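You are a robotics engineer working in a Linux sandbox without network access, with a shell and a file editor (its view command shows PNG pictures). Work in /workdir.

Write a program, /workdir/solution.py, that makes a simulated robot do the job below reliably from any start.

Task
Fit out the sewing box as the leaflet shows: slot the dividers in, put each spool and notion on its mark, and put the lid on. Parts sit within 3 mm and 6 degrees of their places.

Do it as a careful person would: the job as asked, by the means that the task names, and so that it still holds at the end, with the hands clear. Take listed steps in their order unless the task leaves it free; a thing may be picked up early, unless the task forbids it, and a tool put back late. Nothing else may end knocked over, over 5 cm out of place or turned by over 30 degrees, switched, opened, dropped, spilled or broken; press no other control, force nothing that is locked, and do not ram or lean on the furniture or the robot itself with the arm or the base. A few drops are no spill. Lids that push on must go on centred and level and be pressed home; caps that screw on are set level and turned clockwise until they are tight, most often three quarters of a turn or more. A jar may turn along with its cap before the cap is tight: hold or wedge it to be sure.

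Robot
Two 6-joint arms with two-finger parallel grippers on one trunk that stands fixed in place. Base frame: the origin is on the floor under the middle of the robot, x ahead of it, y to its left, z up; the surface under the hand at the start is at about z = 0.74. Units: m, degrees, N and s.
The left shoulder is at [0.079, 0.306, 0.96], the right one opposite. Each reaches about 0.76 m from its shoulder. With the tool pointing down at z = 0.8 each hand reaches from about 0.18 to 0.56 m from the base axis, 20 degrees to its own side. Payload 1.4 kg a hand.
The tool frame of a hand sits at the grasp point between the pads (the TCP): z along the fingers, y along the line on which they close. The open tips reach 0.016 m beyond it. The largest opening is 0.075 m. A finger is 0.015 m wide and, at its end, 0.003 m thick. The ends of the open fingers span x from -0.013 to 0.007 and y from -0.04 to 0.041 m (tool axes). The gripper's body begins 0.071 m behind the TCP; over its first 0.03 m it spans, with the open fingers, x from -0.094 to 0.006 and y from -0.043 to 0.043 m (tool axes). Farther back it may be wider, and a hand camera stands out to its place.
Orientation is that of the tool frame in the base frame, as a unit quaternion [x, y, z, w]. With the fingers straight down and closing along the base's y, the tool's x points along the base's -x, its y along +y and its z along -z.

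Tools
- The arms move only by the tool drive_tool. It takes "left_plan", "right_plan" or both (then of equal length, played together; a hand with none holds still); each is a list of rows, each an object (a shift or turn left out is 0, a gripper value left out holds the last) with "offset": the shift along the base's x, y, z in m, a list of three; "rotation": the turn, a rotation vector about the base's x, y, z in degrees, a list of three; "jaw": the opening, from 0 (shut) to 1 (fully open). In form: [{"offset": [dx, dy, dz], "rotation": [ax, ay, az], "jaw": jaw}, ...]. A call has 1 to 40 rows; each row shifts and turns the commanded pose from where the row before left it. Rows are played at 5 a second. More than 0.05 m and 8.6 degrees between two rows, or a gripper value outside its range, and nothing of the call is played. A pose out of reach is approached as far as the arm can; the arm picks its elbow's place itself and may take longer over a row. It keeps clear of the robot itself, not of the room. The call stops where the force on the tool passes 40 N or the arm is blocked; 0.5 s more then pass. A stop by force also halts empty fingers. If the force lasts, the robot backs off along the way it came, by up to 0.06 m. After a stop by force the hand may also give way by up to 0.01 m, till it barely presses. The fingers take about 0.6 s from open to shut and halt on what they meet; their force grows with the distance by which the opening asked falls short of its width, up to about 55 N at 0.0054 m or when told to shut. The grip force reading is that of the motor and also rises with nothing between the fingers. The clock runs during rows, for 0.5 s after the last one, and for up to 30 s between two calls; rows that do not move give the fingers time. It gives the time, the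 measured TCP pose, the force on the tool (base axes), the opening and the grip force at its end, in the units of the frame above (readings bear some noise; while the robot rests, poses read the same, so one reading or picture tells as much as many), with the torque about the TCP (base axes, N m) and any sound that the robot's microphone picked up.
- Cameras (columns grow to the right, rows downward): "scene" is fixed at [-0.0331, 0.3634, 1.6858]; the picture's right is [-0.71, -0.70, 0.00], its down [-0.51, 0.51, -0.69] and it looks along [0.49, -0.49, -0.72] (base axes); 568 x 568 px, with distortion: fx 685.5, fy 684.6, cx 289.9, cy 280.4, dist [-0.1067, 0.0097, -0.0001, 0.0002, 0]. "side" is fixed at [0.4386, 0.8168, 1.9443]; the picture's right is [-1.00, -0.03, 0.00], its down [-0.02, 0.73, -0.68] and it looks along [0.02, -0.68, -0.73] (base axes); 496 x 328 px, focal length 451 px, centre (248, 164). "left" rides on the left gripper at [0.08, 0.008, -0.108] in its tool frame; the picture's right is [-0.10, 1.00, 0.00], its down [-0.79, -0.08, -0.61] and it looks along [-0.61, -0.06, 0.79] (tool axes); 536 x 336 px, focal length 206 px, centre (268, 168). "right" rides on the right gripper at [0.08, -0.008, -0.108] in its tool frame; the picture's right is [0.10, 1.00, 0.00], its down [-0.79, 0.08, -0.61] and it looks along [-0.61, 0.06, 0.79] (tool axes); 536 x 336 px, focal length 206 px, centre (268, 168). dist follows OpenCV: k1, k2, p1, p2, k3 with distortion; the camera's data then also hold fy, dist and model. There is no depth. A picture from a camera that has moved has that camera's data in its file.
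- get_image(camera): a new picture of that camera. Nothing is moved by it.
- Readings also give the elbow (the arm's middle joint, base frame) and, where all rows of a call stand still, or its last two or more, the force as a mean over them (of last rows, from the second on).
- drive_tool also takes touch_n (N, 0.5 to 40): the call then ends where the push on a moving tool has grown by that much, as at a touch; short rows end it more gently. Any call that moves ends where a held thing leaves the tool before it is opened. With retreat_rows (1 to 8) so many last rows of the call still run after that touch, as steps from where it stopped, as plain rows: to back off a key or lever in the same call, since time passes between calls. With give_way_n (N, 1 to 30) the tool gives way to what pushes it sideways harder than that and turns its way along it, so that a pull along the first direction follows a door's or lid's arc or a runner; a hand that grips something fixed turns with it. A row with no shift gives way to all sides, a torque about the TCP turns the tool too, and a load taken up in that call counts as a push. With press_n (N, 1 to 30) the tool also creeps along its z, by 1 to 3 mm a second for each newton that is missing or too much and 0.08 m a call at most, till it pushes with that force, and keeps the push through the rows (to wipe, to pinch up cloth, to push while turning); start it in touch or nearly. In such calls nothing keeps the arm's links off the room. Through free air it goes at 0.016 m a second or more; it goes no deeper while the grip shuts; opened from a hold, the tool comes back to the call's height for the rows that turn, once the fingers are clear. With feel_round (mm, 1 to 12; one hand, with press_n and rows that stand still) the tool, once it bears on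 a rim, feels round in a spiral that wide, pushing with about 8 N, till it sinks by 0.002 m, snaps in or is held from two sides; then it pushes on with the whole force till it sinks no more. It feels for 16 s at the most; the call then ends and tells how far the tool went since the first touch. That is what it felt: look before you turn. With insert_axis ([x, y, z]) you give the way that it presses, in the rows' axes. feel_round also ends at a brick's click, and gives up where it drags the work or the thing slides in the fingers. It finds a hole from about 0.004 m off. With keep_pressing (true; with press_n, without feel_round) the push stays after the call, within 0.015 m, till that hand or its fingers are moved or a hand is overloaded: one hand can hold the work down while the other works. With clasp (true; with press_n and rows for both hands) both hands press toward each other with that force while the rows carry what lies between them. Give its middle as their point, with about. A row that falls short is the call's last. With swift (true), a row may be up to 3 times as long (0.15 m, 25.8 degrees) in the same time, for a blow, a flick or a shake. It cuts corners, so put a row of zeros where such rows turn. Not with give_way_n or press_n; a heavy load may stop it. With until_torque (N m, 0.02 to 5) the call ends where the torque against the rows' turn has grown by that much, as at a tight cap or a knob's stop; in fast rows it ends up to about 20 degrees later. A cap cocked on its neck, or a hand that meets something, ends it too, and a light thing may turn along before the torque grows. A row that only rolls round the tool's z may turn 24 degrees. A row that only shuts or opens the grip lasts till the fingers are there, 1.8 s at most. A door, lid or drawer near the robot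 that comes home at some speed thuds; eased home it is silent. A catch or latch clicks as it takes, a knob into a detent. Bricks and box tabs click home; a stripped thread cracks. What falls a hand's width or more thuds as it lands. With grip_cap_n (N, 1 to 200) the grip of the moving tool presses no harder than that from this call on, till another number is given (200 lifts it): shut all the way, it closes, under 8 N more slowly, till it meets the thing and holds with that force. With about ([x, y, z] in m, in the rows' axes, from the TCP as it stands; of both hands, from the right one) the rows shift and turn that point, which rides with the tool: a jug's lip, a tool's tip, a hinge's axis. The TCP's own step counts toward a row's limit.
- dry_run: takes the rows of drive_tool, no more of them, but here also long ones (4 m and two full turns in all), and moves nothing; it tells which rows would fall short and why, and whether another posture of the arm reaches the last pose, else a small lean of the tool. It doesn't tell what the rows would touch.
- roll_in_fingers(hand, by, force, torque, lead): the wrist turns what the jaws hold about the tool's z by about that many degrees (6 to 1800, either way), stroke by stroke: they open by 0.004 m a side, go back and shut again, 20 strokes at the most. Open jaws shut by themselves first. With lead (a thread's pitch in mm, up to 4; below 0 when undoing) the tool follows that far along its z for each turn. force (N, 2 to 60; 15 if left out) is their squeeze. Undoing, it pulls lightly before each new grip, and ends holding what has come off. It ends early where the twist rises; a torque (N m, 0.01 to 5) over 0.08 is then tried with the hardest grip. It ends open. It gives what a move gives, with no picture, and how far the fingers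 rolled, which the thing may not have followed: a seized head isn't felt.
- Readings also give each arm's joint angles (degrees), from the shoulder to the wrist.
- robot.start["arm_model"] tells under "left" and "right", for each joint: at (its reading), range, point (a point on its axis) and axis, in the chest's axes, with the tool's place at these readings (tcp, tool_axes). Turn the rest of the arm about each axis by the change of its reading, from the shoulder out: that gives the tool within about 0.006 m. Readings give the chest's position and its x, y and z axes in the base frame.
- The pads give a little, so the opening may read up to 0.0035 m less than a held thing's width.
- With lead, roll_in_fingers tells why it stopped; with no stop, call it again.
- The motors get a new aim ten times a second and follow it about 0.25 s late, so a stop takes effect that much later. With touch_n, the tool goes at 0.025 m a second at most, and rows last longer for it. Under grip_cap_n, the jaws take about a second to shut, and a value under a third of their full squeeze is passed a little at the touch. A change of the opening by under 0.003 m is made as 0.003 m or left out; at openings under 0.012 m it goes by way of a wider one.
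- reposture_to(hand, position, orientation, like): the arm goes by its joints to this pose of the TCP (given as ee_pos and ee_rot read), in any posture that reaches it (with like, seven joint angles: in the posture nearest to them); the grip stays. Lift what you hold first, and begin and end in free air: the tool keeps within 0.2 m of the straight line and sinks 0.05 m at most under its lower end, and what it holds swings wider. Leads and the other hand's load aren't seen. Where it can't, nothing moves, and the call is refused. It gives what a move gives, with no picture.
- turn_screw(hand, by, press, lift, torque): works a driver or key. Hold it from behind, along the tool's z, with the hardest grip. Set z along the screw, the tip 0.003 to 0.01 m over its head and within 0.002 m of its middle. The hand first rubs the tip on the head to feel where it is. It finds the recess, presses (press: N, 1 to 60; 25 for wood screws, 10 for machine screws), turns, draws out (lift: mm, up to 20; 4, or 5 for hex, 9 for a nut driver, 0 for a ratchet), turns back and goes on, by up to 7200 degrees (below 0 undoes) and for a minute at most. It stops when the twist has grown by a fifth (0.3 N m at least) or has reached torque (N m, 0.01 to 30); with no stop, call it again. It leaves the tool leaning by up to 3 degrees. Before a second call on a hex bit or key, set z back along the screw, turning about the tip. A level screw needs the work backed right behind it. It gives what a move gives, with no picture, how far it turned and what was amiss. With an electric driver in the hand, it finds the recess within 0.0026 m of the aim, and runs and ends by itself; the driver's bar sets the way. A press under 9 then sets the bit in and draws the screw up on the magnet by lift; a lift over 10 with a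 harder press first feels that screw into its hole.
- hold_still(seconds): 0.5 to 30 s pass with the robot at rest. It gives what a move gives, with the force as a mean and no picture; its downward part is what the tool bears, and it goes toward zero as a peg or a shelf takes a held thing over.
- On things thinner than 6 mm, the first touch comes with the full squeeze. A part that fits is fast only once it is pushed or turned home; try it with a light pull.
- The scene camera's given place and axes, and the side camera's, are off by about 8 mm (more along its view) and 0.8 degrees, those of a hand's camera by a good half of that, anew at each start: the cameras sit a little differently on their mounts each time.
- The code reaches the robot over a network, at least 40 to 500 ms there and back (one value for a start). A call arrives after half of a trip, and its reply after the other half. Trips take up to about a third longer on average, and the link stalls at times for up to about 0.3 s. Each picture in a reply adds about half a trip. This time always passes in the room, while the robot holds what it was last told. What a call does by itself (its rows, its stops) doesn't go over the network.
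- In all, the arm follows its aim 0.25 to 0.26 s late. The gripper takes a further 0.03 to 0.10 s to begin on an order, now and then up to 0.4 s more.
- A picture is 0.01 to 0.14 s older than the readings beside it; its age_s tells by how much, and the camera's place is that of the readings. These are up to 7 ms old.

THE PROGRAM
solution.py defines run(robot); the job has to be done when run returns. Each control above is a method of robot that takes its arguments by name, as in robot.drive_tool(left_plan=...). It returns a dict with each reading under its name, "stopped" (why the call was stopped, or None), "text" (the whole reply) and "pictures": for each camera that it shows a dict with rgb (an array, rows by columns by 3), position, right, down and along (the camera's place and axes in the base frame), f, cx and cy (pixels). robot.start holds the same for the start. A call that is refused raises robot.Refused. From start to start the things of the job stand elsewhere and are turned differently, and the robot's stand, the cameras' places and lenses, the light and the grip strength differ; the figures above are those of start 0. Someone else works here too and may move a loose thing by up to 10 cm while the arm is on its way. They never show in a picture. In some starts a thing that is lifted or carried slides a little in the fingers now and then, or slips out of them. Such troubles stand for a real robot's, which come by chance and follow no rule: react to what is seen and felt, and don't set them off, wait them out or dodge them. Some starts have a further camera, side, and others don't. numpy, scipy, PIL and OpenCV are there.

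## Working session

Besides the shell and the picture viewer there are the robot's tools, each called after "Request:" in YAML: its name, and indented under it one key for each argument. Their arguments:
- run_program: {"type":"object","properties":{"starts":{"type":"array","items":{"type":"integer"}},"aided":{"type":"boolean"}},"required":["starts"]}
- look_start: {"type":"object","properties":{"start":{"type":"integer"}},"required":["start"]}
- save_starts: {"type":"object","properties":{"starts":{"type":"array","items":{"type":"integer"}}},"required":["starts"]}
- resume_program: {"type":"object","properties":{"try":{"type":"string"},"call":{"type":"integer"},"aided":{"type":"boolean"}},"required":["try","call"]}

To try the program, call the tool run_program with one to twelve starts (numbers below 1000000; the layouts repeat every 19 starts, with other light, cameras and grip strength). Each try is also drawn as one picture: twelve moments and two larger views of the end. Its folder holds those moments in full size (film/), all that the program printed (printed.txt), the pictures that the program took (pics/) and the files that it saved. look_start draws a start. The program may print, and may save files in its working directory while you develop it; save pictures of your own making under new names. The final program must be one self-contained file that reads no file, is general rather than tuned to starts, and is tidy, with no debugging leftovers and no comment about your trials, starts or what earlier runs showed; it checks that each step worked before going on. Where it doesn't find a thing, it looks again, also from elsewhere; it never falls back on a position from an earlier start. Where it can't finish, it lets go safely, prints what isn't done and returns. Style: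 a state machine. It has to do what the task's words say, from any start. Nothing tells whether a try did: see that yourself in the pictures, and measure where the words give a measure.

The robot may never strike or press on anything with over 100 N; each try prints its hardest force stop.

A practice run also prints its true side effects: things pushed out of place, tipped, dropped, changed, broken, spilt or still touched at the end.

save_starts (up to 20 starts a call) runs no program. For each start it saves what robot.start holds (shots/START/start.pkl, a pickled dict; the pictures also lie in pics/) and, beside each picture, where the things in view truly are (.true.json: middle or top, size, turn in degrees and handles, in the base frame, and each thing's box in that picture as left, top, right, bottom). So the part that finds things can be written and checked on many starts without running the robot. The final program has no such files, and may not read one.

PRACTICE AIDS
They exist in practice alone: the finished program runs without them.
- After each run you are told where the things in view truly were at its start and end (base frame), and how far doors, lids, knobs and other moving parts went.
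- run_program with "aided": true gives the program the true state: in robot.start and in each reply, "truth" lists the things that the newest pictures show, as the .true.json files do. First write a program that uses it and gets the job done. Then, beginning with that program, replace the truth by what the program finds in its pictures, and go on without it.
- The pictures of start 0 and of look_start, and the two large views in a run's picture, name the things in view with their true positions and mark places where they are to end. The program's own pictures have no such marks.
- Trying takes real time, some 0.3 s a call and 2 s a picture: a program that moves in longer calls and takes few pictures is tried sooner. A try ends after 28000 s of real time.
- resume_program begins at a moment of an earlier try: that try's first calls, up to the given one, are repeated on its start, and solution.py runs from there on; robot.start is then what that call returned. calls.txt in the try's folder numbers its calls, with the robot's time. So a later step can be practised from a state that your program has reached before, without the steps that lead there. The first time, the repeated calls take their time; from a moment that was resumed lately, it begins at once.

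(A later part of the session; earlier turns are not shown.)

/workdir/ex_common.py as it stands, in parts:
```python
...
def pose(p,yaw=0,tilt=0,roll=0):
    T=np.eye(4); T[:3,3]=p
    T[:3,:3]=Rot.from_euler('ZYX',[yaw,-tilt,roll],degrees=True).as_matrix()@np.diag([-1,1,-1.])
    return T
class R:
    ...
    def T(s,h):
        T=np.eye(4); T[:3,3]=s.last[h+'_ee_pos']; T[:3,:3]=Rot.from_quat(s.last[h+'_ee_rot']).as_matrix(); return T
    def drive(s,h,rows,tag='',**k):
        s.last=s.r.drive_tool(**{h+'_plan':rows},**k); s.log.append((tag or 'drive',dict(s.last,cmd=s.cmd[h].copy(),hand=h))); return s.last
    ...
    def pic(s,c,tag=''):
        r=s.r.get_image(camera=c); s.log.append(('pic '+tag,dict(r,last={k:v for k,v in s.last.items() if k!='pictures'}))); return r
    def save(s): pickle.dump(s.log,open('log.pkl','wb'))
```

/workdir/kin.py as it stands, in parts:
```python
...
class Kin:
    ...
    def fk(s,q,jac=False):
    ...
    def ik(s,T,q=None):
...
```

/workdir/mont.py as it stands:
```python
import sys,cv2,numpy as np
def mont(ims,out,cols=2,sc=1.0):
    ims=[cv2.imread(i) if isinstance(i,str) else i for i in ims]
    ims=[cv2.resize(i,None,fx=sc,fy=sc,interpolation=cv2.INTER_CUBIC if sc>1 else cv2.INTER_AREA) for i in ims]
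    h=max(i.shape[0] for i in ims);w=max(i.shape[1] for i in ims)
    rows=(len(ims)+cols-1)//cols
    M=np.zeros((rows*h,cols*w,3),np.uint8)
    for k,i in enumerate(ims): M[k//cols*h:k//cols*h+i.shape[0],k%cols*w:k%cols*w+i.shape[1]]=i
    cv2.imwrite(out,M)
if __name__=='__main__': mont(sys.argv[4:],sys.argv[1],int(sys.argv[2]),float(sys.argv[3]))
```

View /workdir/v/a.png

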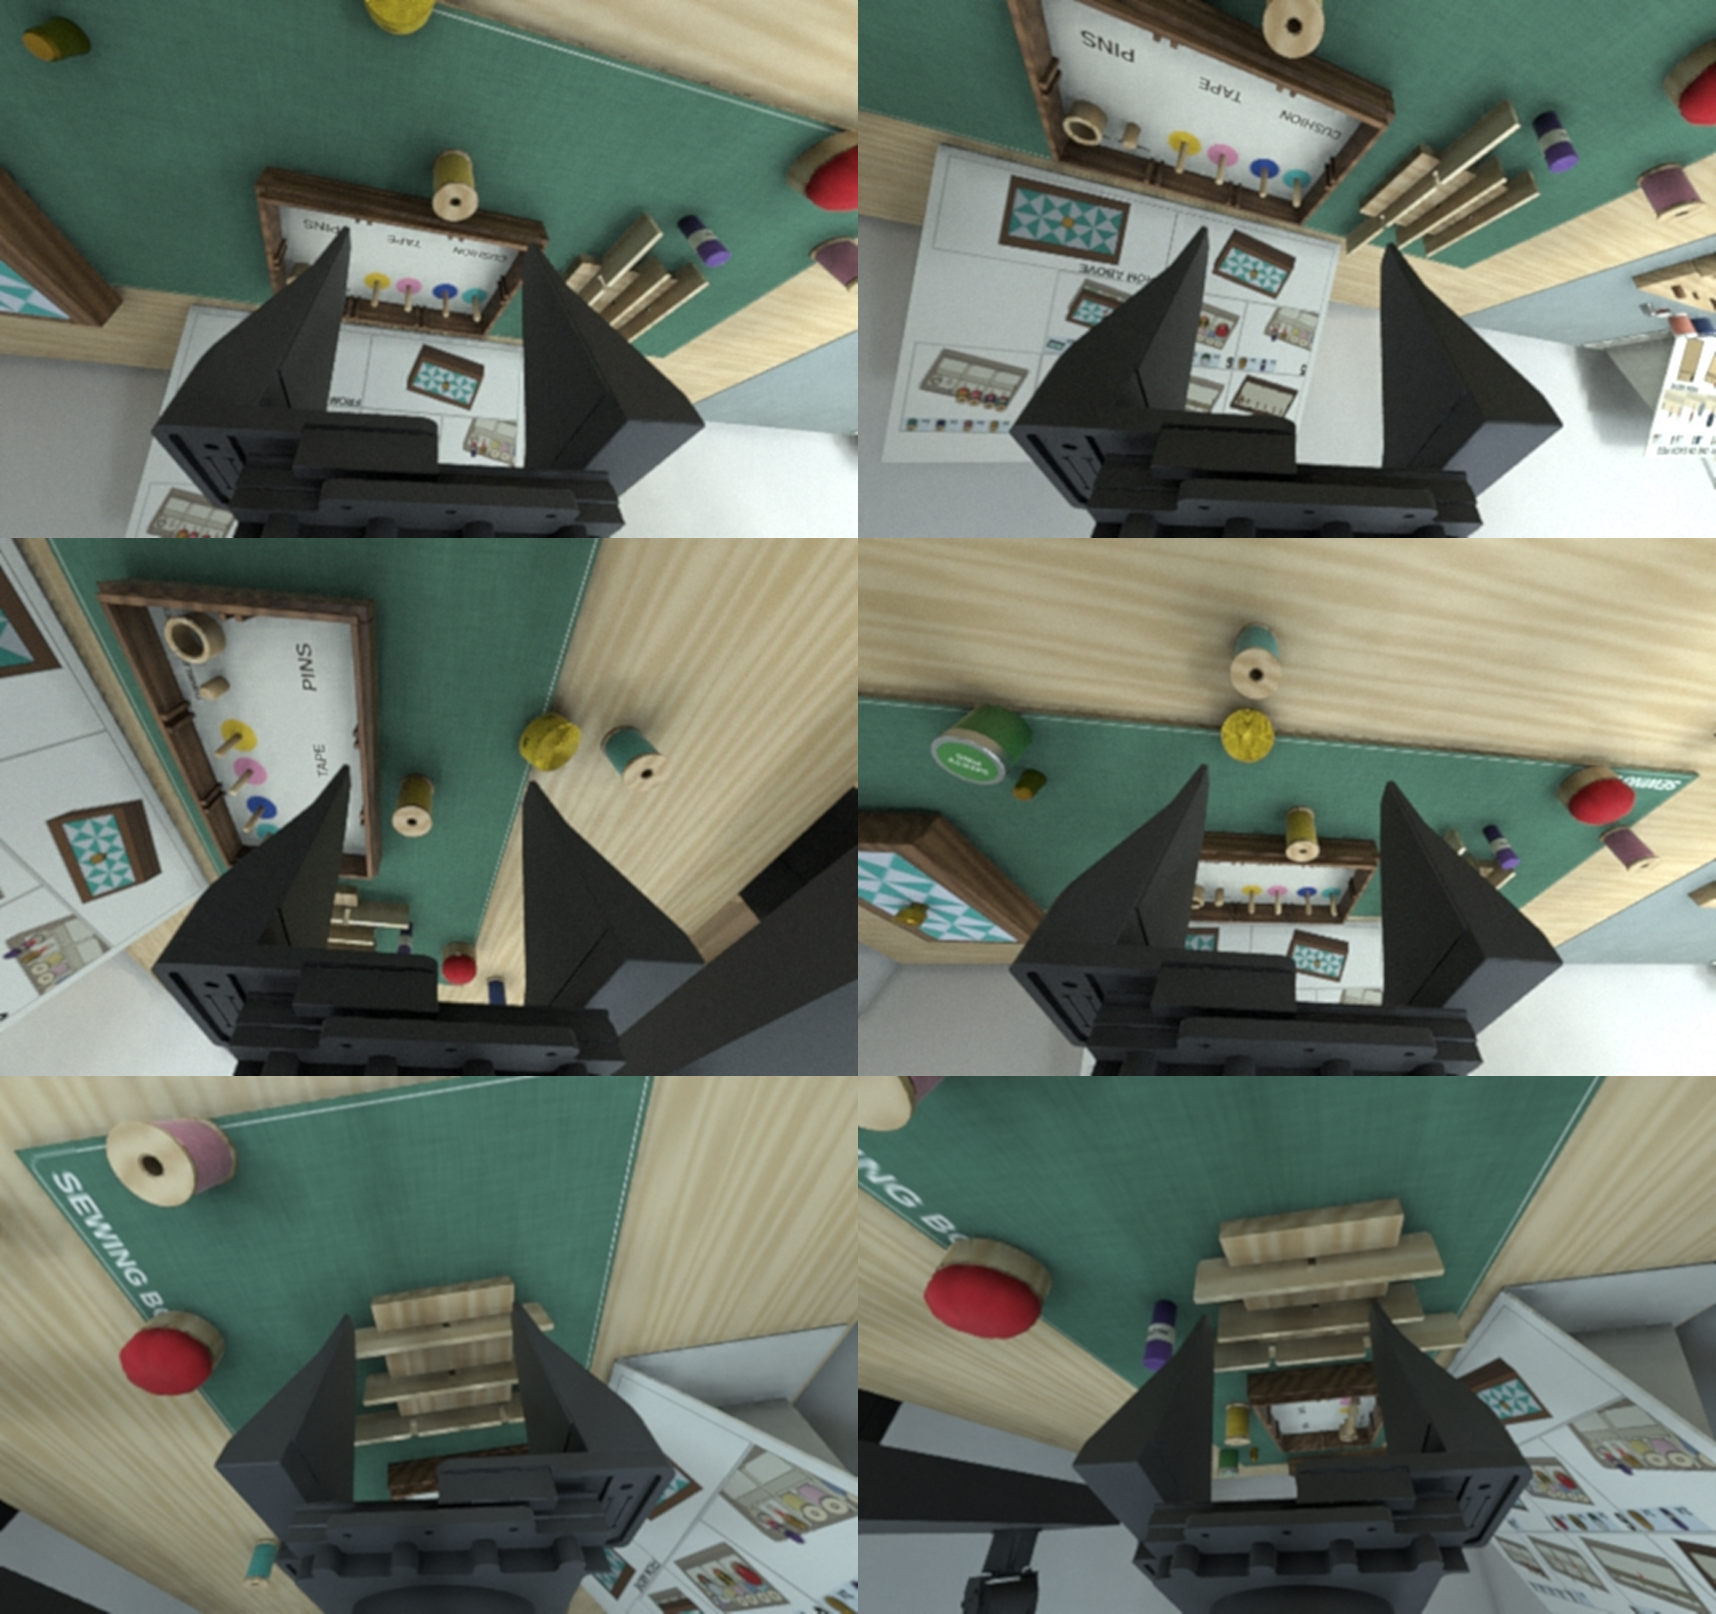

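```bash
cd /workdir; sed -n '1,/^def pose/p' kin.py | head -n -1 > k0.py; cat k0.py ex_common.py > ex_lib.py; cat >> ex_lib.py <<'E'
class R2(R):
    def __init__(s,robot):
        R.__init__(s,robot); s.k={h:Kin(robot.start['arm_model'][h],np.array([0,0,0.96])) for h in ('left','right')}
        for k in s.k.values(): k.rng=k.rng+np.radians([3,-3])
    def ok(s,h,T):
        C=s.cmd[h]; q=np.radians(np.array(s.last[h+'_joint angles'])[[0,1,3,4,5,6]])
        w=Rot.from_matrix(T[:3,:3]@C[:3,:3].T).as_rotvec()
        for a in np.linspace(0,1,11):
            M=np.eye(4); M[:3,3]=C[:3,3]*(1-a)+a*T[:3,3]; M[:3,:3]=Rot.from_rotvec(w*a).as_matrix()@C[:3,:3]
            q,e=s.k[h].ik(M,q)
            if e>1e-3 and a>0.15: return False
        return True
    def jgo(s,h,T,jaw=None,tag='',hold=1):
        k=s.k[h]; q0=np.radians(np.array(s.last[h+'_joint angles'])[[0,1,3,4,5,6]]); q0,_=k.ik(s.cmd[h],q0)
        q1,e=k.ik(T,q0)
        if e>1e-3: print(tag,'unreachable',e); return None
        for n in range(1,39):
            Ts=[s.cmd[h]]+[k.fk(q0+(q1-q0)*i/n) for i in range(1,n)]+[T]
            rows=[{'offset':(b[:3,3]-a[:3,3]).tolist(),'rotation':Rot.from_matrix(b[:3,:3]@a[:3,:3].T).as_rotvec(degrees=True).tolist()} for a,b in zip(Ts,Ts[1:])]
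            if max(np.linalg.norm(r['offset']) for r in rows)<0.03 and max(np.linalg.norm(r['rotation']) for r in rows)<7.5: break
        if jaw is not None: rows[0]['jaw']=jaw
        s.cmd[h]=T.copy(); r=s.drive(h,rows+[{'offset':[0,0,0]}]*hold,tag); M=s.T(h)
        print(tag,h,'cmd',T[:3,3],'err',(M[:3,3]-T[:3,3])*1e3,Rot.from_matrix(M[:3,:3]@T[:3,:3].T).as_rotvec(degrees=True).round(1),r['stopped'],'OUT' if 'out of reach' in r['text'] else '')
        return r
E
cat ex_lib.py > solution.py; cat >> solution.py <<'E'
def run(robot):
    r=R2(robot); h='right'
    P=[([0.50,-0.128,0.86],0,5),([0.57,-0.128,0.84],0,20),([0.62,-0.128,0.82],0,35),([0.64,-0.19,0.815],0,35),([0.62,-0.07,0.815],10,38),([0.66,-0.13,0.815],15,45),
       ([0.58,-0.13,0.82],60,15),([0.58,-0.16,0.81],90,0),([0.58,-0.10,0.81],90,10),([0.58,-0.06,0.81],100,-10),([0.58,-0.17,0.81],95,25),([0.55,-0.20,0.82],50,20),([0.55,-0.13,0.85],0,15),([0.54,-0.14,0.82],-60,0),([0.54,-0.20,0.81],-85,0),
       ([0.50,-0.2,0.88],0,5),([0.56,-0.47,0.87],-20,20),([0.62,-0.5,0.83],-20,30),([0.57,-0.52,0.83],-90,0),([0.57,-0.42,0.83],-90,10),([0.47,-0.34,0.83],0,0),([0.46,-0.34,0.81],0,25),([0.43,-0.16,0.81],0,10),([0.39,-0.16,0.81],0,25),([0.3,-0.3,0.9],0,0)]
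    for i,(p,yaw,tilt) in enumerate(P):
        if r.jgo(h,pose(p,yaw,tilt),tag=str(i),jaw=0 if i%2 else 1,hold=2): r.pic(h,'R'+str(i))
    h='left'
    for i,(p,yaw,tilt) in enumerate([([0.40,0.25,0.88],0,0),([0.46,0.15,0.82],0,10),([0.54,0.1,0.82],0,25),([0.62,0.1,0.82],0,40),([0.55,0.15,0.84],-60,10),([0.55,0.10,0.81],-90,0),([0.55,0.10,0.80],-90,25),([0.57,0.04,0.81],-100,10),([0.58,-0.01,0.82],-60,30),([0.55,-0.03,0.85],-40,30),([0.50,0.25,0.86],0,0)]):
        if r.jgo(h,pose(p,yaw,tilt),tag=str(i),jaw=0 if i%2 else 1,hold=2): r.pic(h,'L'+str(i))
    r.save()
E
```

```text
(no output)
```

Request:
run_program:
  starts: [2]
  aided: true

```text
start 2: the program ran to its end; ended at 51 s after 40 calls; force stops 0; side effects: none; picture: runs/004_start2/film.png
truly, at the start (base frame, m): sewing box middle [0.588, -0.128, 0.766], turned -90.0 degrees; long divider middle [0.588, 0.06, 0.766], turned 0.0 degrees; short divider middle [0.588, 0.102, 0.766], turned 0.0 degrees; short divider middle [0.588, 0.144, 0.766], turned 0.0 degrees; teal wooden spool middle [0.329, -0.16, 0.762], turned 108.0 degrees; blue wooden spool middle [0.344, 0.256, 0.762], turned 148.0 degrees; pink wooden spool middle [0.481, 0.259, 0.77], turned 70.0 degrees; yellow wooden spool middle [0.484, -0.106, 0.77], turned -110.0 degrees; brass thimble middle [0.456, -0.339, 0.76], turned -2.0 degrees; needle case middle [0.486, 0.105, 0.771], turned -145.0 degrees; red pincushion middle [0.414, 0.157, 0.769], turned 30.0 degrees; rolled measuring tape middle [0.389, -0.162, 0.757], turned 152.0 degrees; safety pin tin middle [0.407, -0.342, 0.769], turned -118.0 degrees; sewing box lid middle [0.626, -0.499, 0.775], turned -175.0 degrees; green project board middle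 [0.548, -0.128, 0.744], turned -90.0 degrees; caddy middle [0.46, 0.656, 0.771], turned -90.0 degrees
truly, at the end (base frame, m): sewing box middle [0.588, -0.128, 0.766], turned -90.0 degrees; long divider middle [0.588, 0.06, 0.766], turned 0.0 degrees; short divider middle [0.587, 0.1, 0.766], turned 0.0 degrees; short divider middle [0.588, 0.144, 0.766], turned 0.0 degrees; teal wooden spool middle [0.329, -0.16, 0.762], turned 108.0 degrees; blue wooden spool middle [0.344, 0.256, 0.762], turned 148.0 degrees; pink wooden spool middle [0.481, 0.259, 0.77], turned 70.0 degrees; yellow wooden spool middle [0.484, -0.106, 0.77], turned -110.0 degrees; brass thimble middle [0.376, -0.318, 0.748], turned -23.0 degrees; needle case middle [0.486, 0.105, 0.771], turned -145.0 degrees; red pincushion middle [0.414, 0.157, 0.769], turned 30.0 degrees; rolled measuring tape middle [0.389, -0.162, 0.757], turned 152.0 degrees; safety pin tin middle [0.413, -0.329, 0.768], turned -137.0 degrees; sewing box lid middle [0.626, -0.499, 0.775], turned -175.0 degrees; divider holder middle [0.588, 0.102, 0.754], turned -90.0 degrees; green project board middle [0.548, -0.128, 0.744], turned -90.0 degrees
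0 right cmd [ 0.5   -0.128  0.86 ] err [3.9 3.  4.3] [ 0.5 -1.  -0.3] None 
1 right cmd [ 0.57  -0.128  0.84 ] err [-0.1  2.1  2.7] [ 0.6 -0.3 -0.1] None 
2 right cmd [ 0.62  -0.128  0.82 ] err [-0.6  1.6  1.8] [0.2 0.1 0.2] None 
3 right cmd [ 0.64  -0.19   0.815] err [-0.2 -0.5  1.4] [ 0.  -0.1 -0.1] None 
4 right cmd [ 0.62  -0.07   0.815] err [-0.8  1.4  3. ] [ 0.3 -0.2  0.4] None 
5 right cmd [ 0.66  -0.13   0.815] err [-1.1 -0.7 -3.3] [-0.2  0.2 -0.4] None 
6 unreachable 0.0044944039530516264
7 unreachable 0.0177330022660639
8 unreachable 0.02594479463904653
9 unreachable 0.04768776128121243
10 right cmd [ 0.58 -0.17  0.81] err [-14.   -2.  -18.6] [-1.   3.8 -0.1] stopped in row 15 (right hand): the arm was blocked; the commanded pose is now the measured one 
11 unreachable 0.31373995223738066
12 unreachable 0.3431293132129417
13 unreachable 0.29284528391589504
14 unreachable 0.27889916520273156
15 unreachable 0.3318726587320988
16 unreachable 0.3712029679846311
17 unreachable 0.39380285977833956
18 unreachable 0.03271274527708103
19 unreachable 0.6107030205281626
20 right cmd [ 0.47 -0.34  0.83] err [ -7.7  -0.8 -10.6] [ 2.4 -2.4 -0.8] stopped in row 16 (right hand): the arm was blocked; the commanded pose is now the measured one 
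21 right cmd [ 0.46 -0.34  0.81] err [-34.6   1.5 -18.9] [ 3.2  3.4 -0.1] None 
22 right cmd [ 0.43 -0.16  0.81] err [ -7.9  -0.3 -11.8] [ 2.8 -1.6 -0.1] None 
23 right cmd [ 0.39 -0.16  0.81] err [ -7.9  -1.  -13.8] [ 2.8 -0.8  0.3] None 
24 right cmd [ 0.3 -0.3  0.9] err [ -8.6  -1.8 -14.9] [ 2.3 -1.3 -1.3] None 
0 left cmd [0.4  0.25 0.88] err [-1.2 -1.4  0.1] [-0.2  0.3 -0.1] None 
1 left cmd [0.46 0.15 0.82] err [-1.1 -0.2  1.8] [-0.2  0.2 -0.2] None 
2 left cmd [0.54 0.1  0.82] err [0.4 0.1 2. ] [-0.3  0.2 -0.2] None 
3 left cmd [0.62 0.1  0.82] err [-0.9 -1.7  2.1] [-0.3  0.1  0. ] None 
4 left cmd [0.55 0.15 0.84] err [ 0.8 -0.2  1.5] [ 0.1 -0.4  0.3] None 
5 unreachable 0.013089821094229726
6 left cmd [0.55 0.1  0.8 ] err [ 0.8  1.7 -0.7] [ 0.4 -0.   0.3] None 
7 unreachable 0.03847040463107198
8 unreachable 0.003763397353126683
9 left cmd [ 0.55 -0.03  0.85] err [ 0.   0.5 -2. ] [-0.   0.3 -0.1] None 
10 left cmd [0.5  0.25 0.86] err [-0.8 -0.1 -3.1] [ 0.1  0.3 -0.2] None
```

```bash
cd /workdir; python3 -c "
import pickle,cv2
from mont import mont
L=pickle.load(open('runs/004_start2/log.pkl','rb'))
P={t[4:]:list(r['pictures'].values())[0] for t,r in L if t.startswith('pic')}
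print(list(P))
mont([P[k]['rgb'][:250,70:470,::-1] for k in ['R1','R2','R3','R4','R5','R10']],'v/a.png',2,2.3)
for t,r in L:
    if t in ('10','20') and r['hand']=='right': print(r['text'])
"
```

```text
['R0', 'R1', 'R2', 'R3', 'R4', 'R5', 'R10', 'R20', 'R21', 'R22', 'R23', 'R24', 'L0', 'L1', 'L2', 'L3', 'L4', 'L6', 'L9', 'L10']
t: 16.4
left_ee_pos: [0.2646, 0.4563, 0.9663]
left_ee_rot: [0.0, 1.0, 0.004, -0.003]
left_force: [0.7, 0.6, -0.5]
left_mean force: [-0.12, -0.24, 0.36]
left_ft_torque: [-0.04, 0.0, 0.02]
left_grip_width: 0.0752
left_grip_force: 0.1
left_joint angles: [-31.8, 4.9, 0.0, 102.7, 72.5, 90.7, -31.8]
left_elbow: [0.0962, 0.3221, 1.2228]
right_ee_pos: [0.566, -0.172, 0.7914]
right_ee_rot: [0.715, -0.666, -0.178, -0.118]
right_force: [-1.1, -1.0, 0.6]
right_mean force: [0.52, 0.12, -0.44]
right_ft_torque: [0.02, 0.01, 0.01]
right_grip_width: 0.0748
right_grip_force: 0.1
right_joint angles: [10.9, 80.8, 0.0, 15.6, 84.7, 65.4, -83.4]
right_elbow: [0.335, -0.247, 1.002]
right joints allow a turn about the tool's z of: [0.0, -30.0]
chest position: [-0.0001, 0.0001, 0.9601]
chest axes: [[1.0, 0.0, 0.0], [0.0, 1.0, 0.0], [0.0, 0.0, 1.0]]
stops so far: 1
stopped in row 15 (right hand): the arm was blocked; the commanded pose is now the measured one
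t: 21.2
left_ee_pos: [0.2646, 0.4563, 0.9663]
left_ee_rot: [0.0, 1.0, 0.004, -0.003]
left_force: [0.6, -0.4, 0.7]
left_mean force: [0.0, -0.16, 0.14]
left_ft_torque: [0.01, 0.0, 0.0]
left_grip_width: 0.0752
left_grip_force: 0.1
left_joint angles: [-31.8, 4.9, 0.0, 102.7, 72.5, 90.7, -31.8]
left_elbow: [0.0962, 0.3221, 1.2228]
right_ee_pos: [0.4623, -0.3408, 0.8194]
right_ee_rot: [0.007, 1.0, 0.021, 0.021]
right_force: [-3.0, 1.1, -0.7]
right_mean force: [-0.91, -0.4, -0.13]
right_ft_torque: [-0.01, -0.02, 0.02]
right_grip_width: 0.0748
right_grip_force: 0.0
right_joint angles: [-6.3, 43.9, 0.0, 80.5, 53.5, 87.4, -5.4]
right_elbow: [0.262, -0.3219, 1.1499]
right joints allow a turn about the tool's z of: [120.0, -110.0]
chest position: [-0.0001, 0.0001, 0.9601]
chest axes: [[1.0, 0.0, 0.0], [0.0, 1.0, 0.0], [0.0, 0.0, 1.0]]
stops so far: 2
stopped in row 16 (right hand): the arm was blocked; the commanded pose is now the measured one
```

View /workdir/v/a.png

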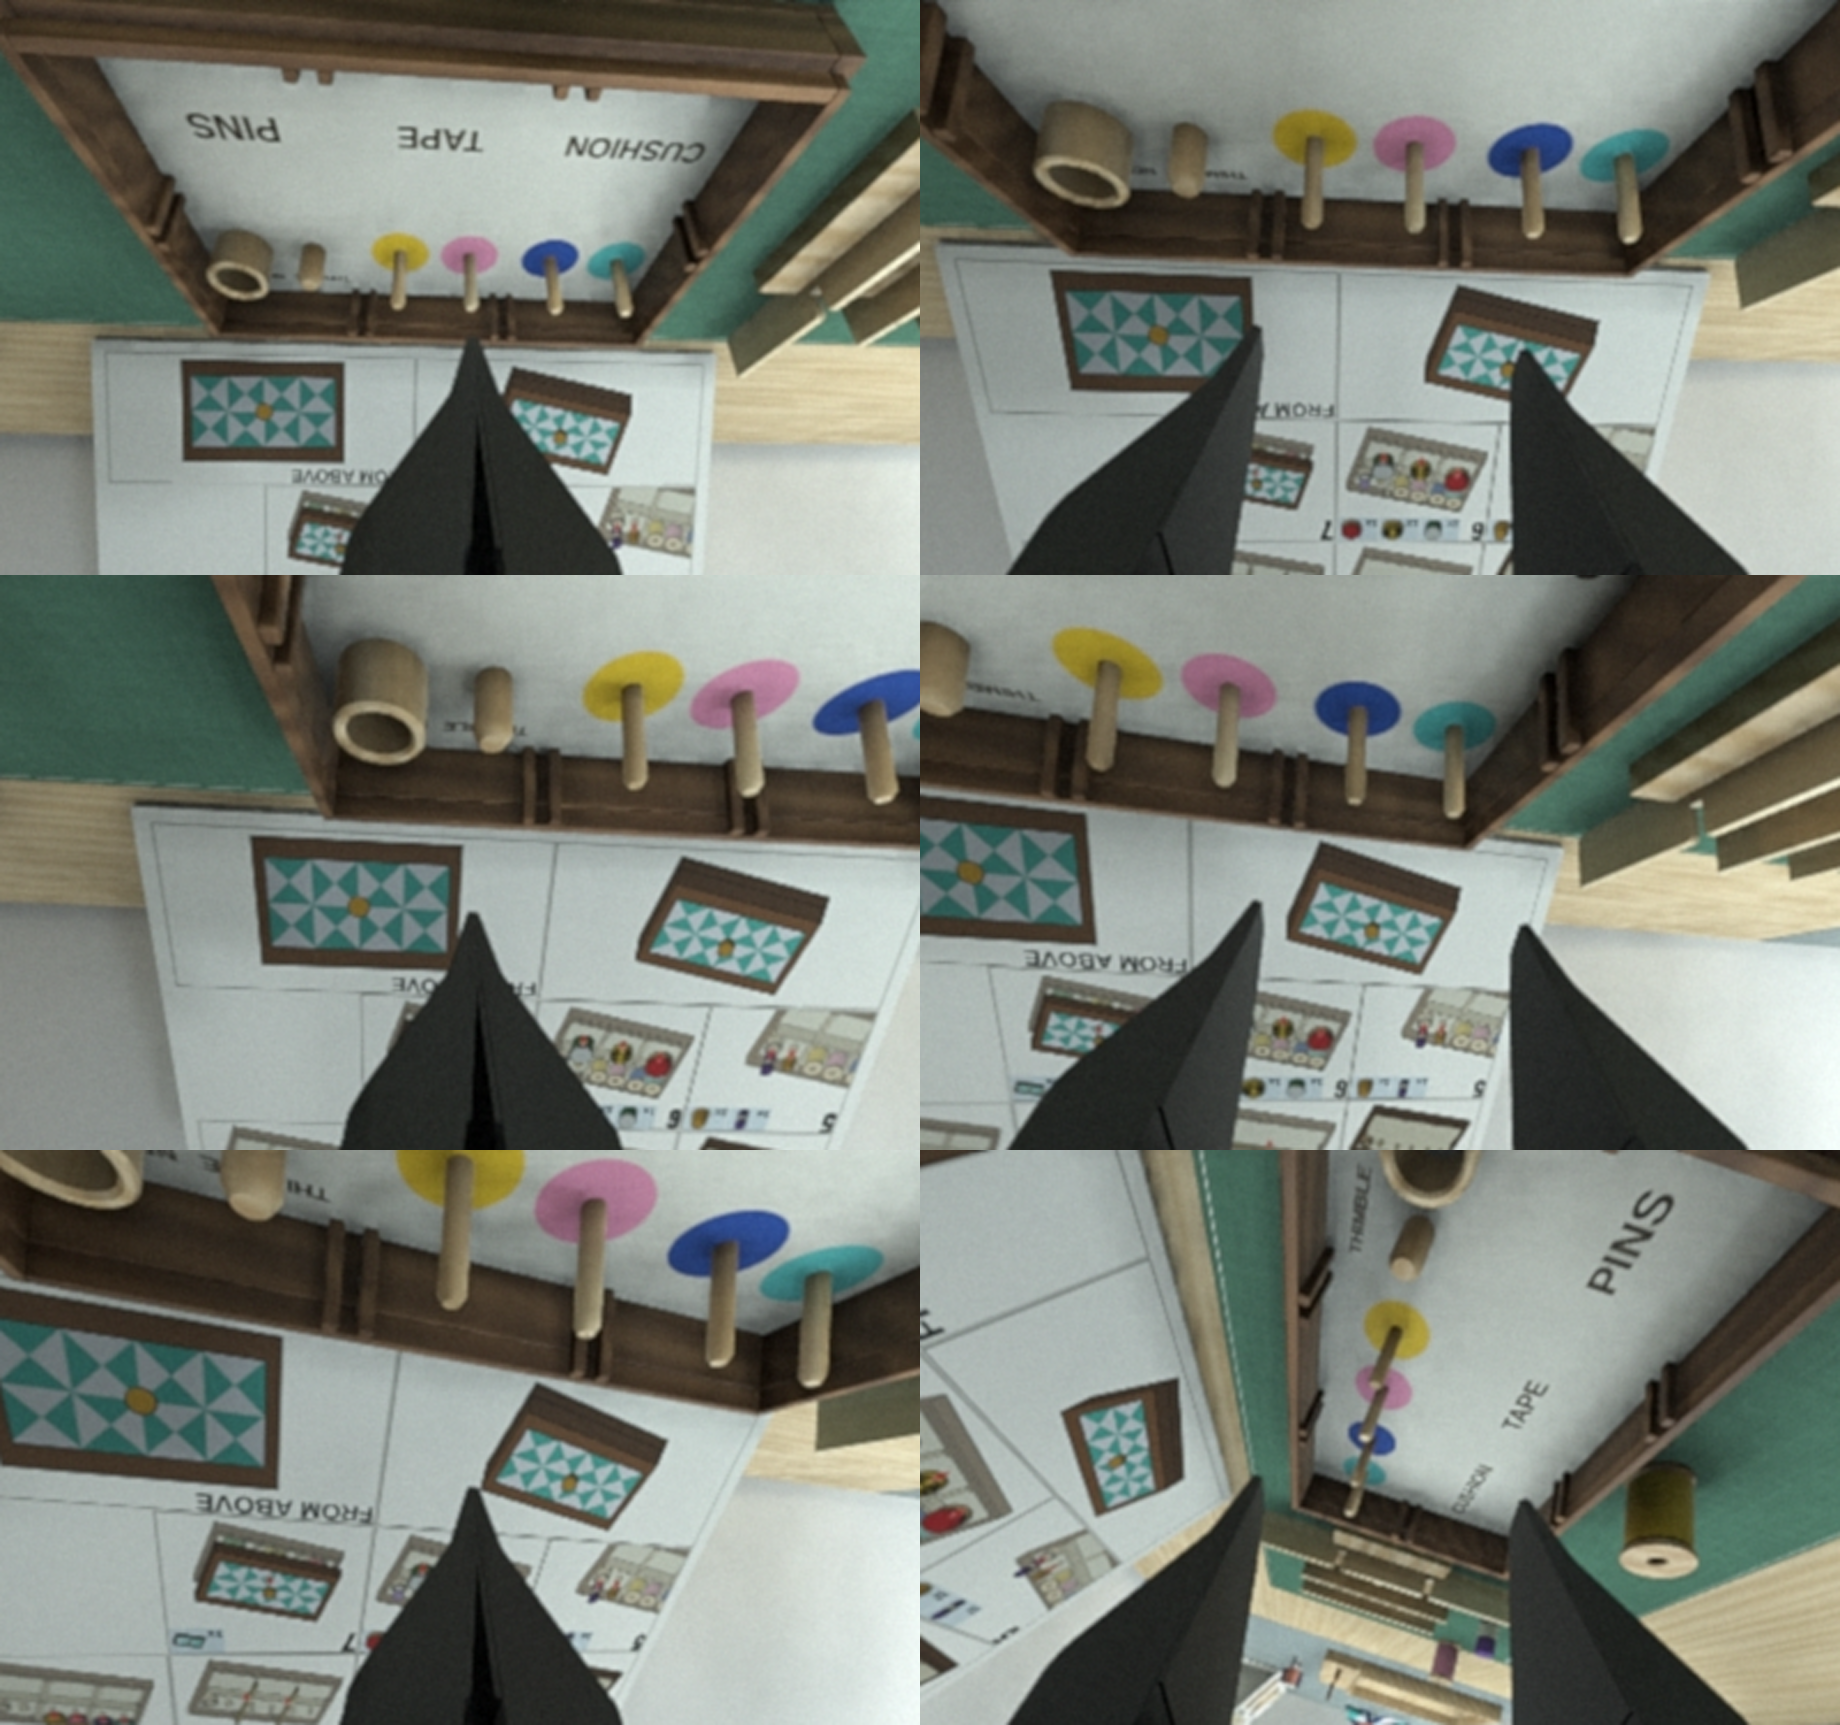

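```bash
cd /workdir; cat > t1.py <<'E'
import pickle,cv2,numpy as np
from mont import mont
from scipy.spatial.transform import Rotation as Rot
def load(run):
    L=pickle.load(open(f'runs/{run}/log.pkl','rb'))
    return {t[4:]:dict(list(r['pictures'].values())[0],last=r['last']) for t,r in L if t.startswith('pic')}
if __name__=='__main__':
    P=load('004_start2'); Q=load('003_start2')
    def grid(im,x0,y0,x1,y1,s):
        c=cv2.resize(np.ascontiguousarray(im[y0:y1,x0:x1,::-1]),None,fx=s,fy=s,interpolation=cv2.INTER_CUBIC)
        c=(255*(c/255.)**0.65).astype(np.uint8)
        for x in range((x0+9)//10*10,x1,10): cv2.putText(c,str(x),(int((x-x0+.5)*s)-10,12),0,0.35,(0,0,255)); cv2.line(c,(int((x-x0+.5)*s),14),(int((x-x0+.5)*s),22),(0,0,255))
        for y in range((y0+9)//10*10,y1,10): cv2.putText(c,str(y),(0,int((y-y0+.5)*s)+4),0,0.35,(0,0,255)); cv2.line(c,(24,int((y-y0+.5)*s)),(32,int((y-y0+.5)*s)),(0,0,255))
        return c
    mont([grid(P['R0']['rgb'],130,50,420,190,6),grid(P['R1']['rgb'],160,0,450,155,6)],'v/a.png',1)
E
python3 t1.py
```

```text
(no output)
```

View /workdir/v/a.png

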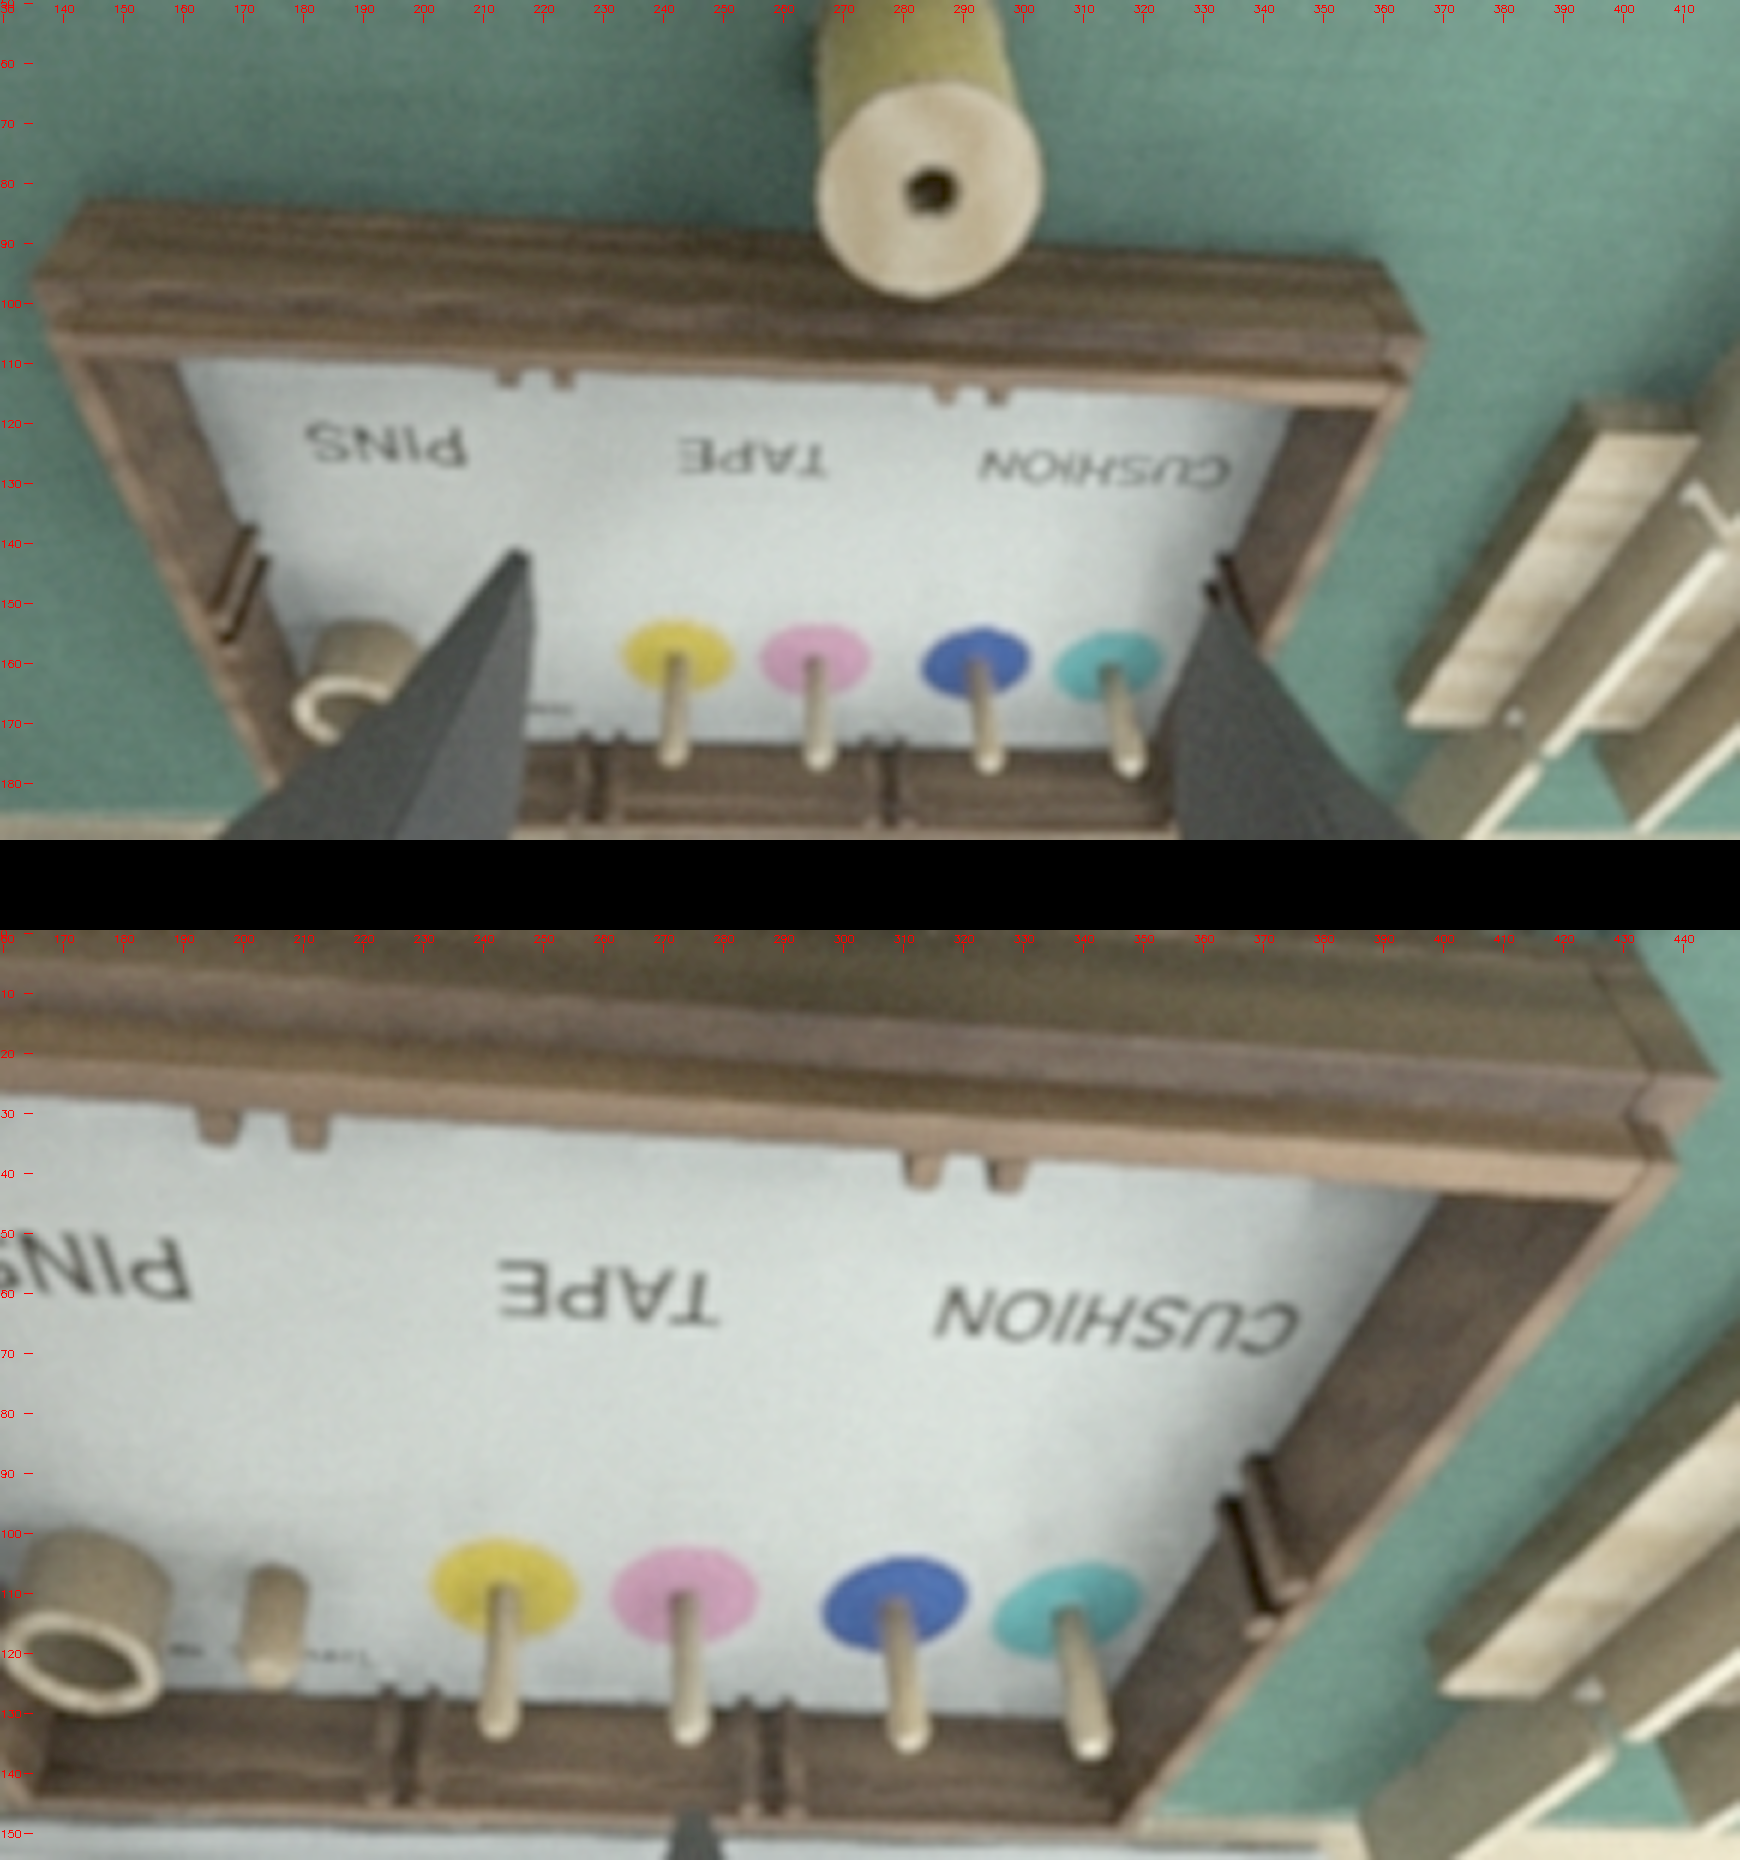

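```bash
cd /workdir; cat > ak.py <<'E'
import numpy as np
from scipy.spatial.transform import Rotation as Rot
SH={'left':np.array([0.06,0.3,0.96]),'right':np.array([0.06,-0.3,0.96])}
L1=0.264; L2=np.hypot(0.245,0.06); BEND=np.arctan2(0.06,0.245); LW=0.074; TCP=np.array([0.044,0,0.1663])
DOWN=np.diag([-1.,1,-1])
def rz(a): c,s=np.cos(a),np.sin(a); return np.array([[c,-s,0],[s,c,0],[0,0,1.]])
def ry(a): c,s=np.cos(a),np.sin(a); return np.array([[c,0,s],[0,1,0],[-s,0,c]])
def rx(a): c,s=np.cos(a),np.sin(a); return np.array([[1,0,0],[0,c,-s],[0,s,c]])
def fk(h,q):
    a=q[1]+q[2]-np.pi/2; p=a+q[3]-np.pi/2
    w=np.array([0.02,0,0])+ry(q[1])@[0,0,L1]+ry(a)@[0.245,0,0.06]+ry(p)@[0,0,-LW]
    R=rz(q[0])@ry(p)@rx(-q[4])@rz(-q[5])@DOWN
    T=np.eye(4); T[:3,:3]=R; T[:3,3]=SH[h]+rz(q[0])@w+R@TCP
    return T
def ik(h,T):
    R=T[:3,:3]; w=T[:3,3]-R@TCP-SH[h]; q0=np.arctan2(w[1],w[0])
    M=rz(-q0)@R@DOWN
    p=np.arctan2(M[0,2],M[2,2]); q4=np.arcsin(np.clip(M[1,2],-1,1)); q5=-np.arctan2(M[1,0],M[1,1])
    j=np.array([np.hypot(w[0],w[1])-0.02,0,w[2]])+ry(p)@[0,0,LW]
    d=np.hypot(j[0],j[2]); c=(d*d-L1*L1-L2*L2)/(2*L1*L2)
    if abs(c)>1: return None
    e=np.arccos(c); q1=np.arctan2(j[0],j[2])-np.arctan2(L2*np.sin(e),L1+L2*np.cos(e)); q2=e+BEND
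    return np.array([q0,q1,q2,p-q1-q2+np.pi,q4,q5])
if __name__=='__main__':
    import pickle
    np.set_printoptions(precision=2,suppress=True,linewidth=170)
    L=pickle.load(open('runs/004_start2/log.pkl','rb'))
    for t,r in L:
        if 'hand' not in r: continue
        h=r['hand']; T=np.eye(4); T[:3,3]=r[h+'_ee_pos']; T[:3,:3]=Rot.from_quat(r[h+'_ee_rot']).as_matrix()
        q=ik(h,T); qc=ik(h,r['cmd']); j=np.array(r[h+'_joint angles'])[[0,1,3,4,5,6]]; j[4]-=90
        if h=='left': j*=[-1,1,1,1,-1,-1]
        print(t,h,j,'fk err',(fk(h,np.radians(j))-T)[:3,3]*1e3,'q-qc',j-np.degrees(qc))
E
python3 ak.py
```

```text
0 right [20.2 57.1 45.7 71.5  1.6 20.5] fk err [-0.18 -0.28 -0.24] q-qc [ 0.07  0.04 -1.07  0.02 -0.12  0.44]
1 right [19.3 58.9 47.7 54.   6.1 18.4] fk err [-0.29  0.27  0.14] q-qc [ 0.12 -0.63  0.62 -0.41 -0.35  0.3 ]
2 right [19.  57.6 59.2 29.8 10.5 15.8] fk err [-0.01 -0.58 -0.67] q-qc [ 0.04 -0.06 -0.21  0.38 -0.24  0.08]
3 right [11.9 58.3 59.1 28.1  6.9  9.9] fk err [ 0.05 -0.05  0.5 ] q-qc [-0.03 -0.3   0.17  0.04  0.09  0.08]
4 right [23.9 59.7 57.4 25.4  8.2 10.9] fk err [ 0.26 -0.42  0.46] q-qc [ 0.04 -0.63  0.53 -0.22 -0.28 -0.11]
5 right [16.  59.  63.9 12.3  1.1  0.9] fk err [ 0.35 -0.07  0.07] q-qc [ 0.05  0.19  0.29 -0.29  0.43  0.23]AttributeError: 'NoneType' object has no attribute 'degrees'

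The above exception was the direct cause of the following exception:

Traceback (most recent call last):
  File "/workdir/ak.py", line 33, in <module>
    print(t,h,j,'fk err',(fk(h,np.radians(j))-T)[:3,3]*1e3,'q-qc',j-np.degrees(qc))
                                                                    ~~~~~~~~~~^^^^
TypeError: loop of ufunc does not support argument 0 of type NoneType which has no callable degrees method
```

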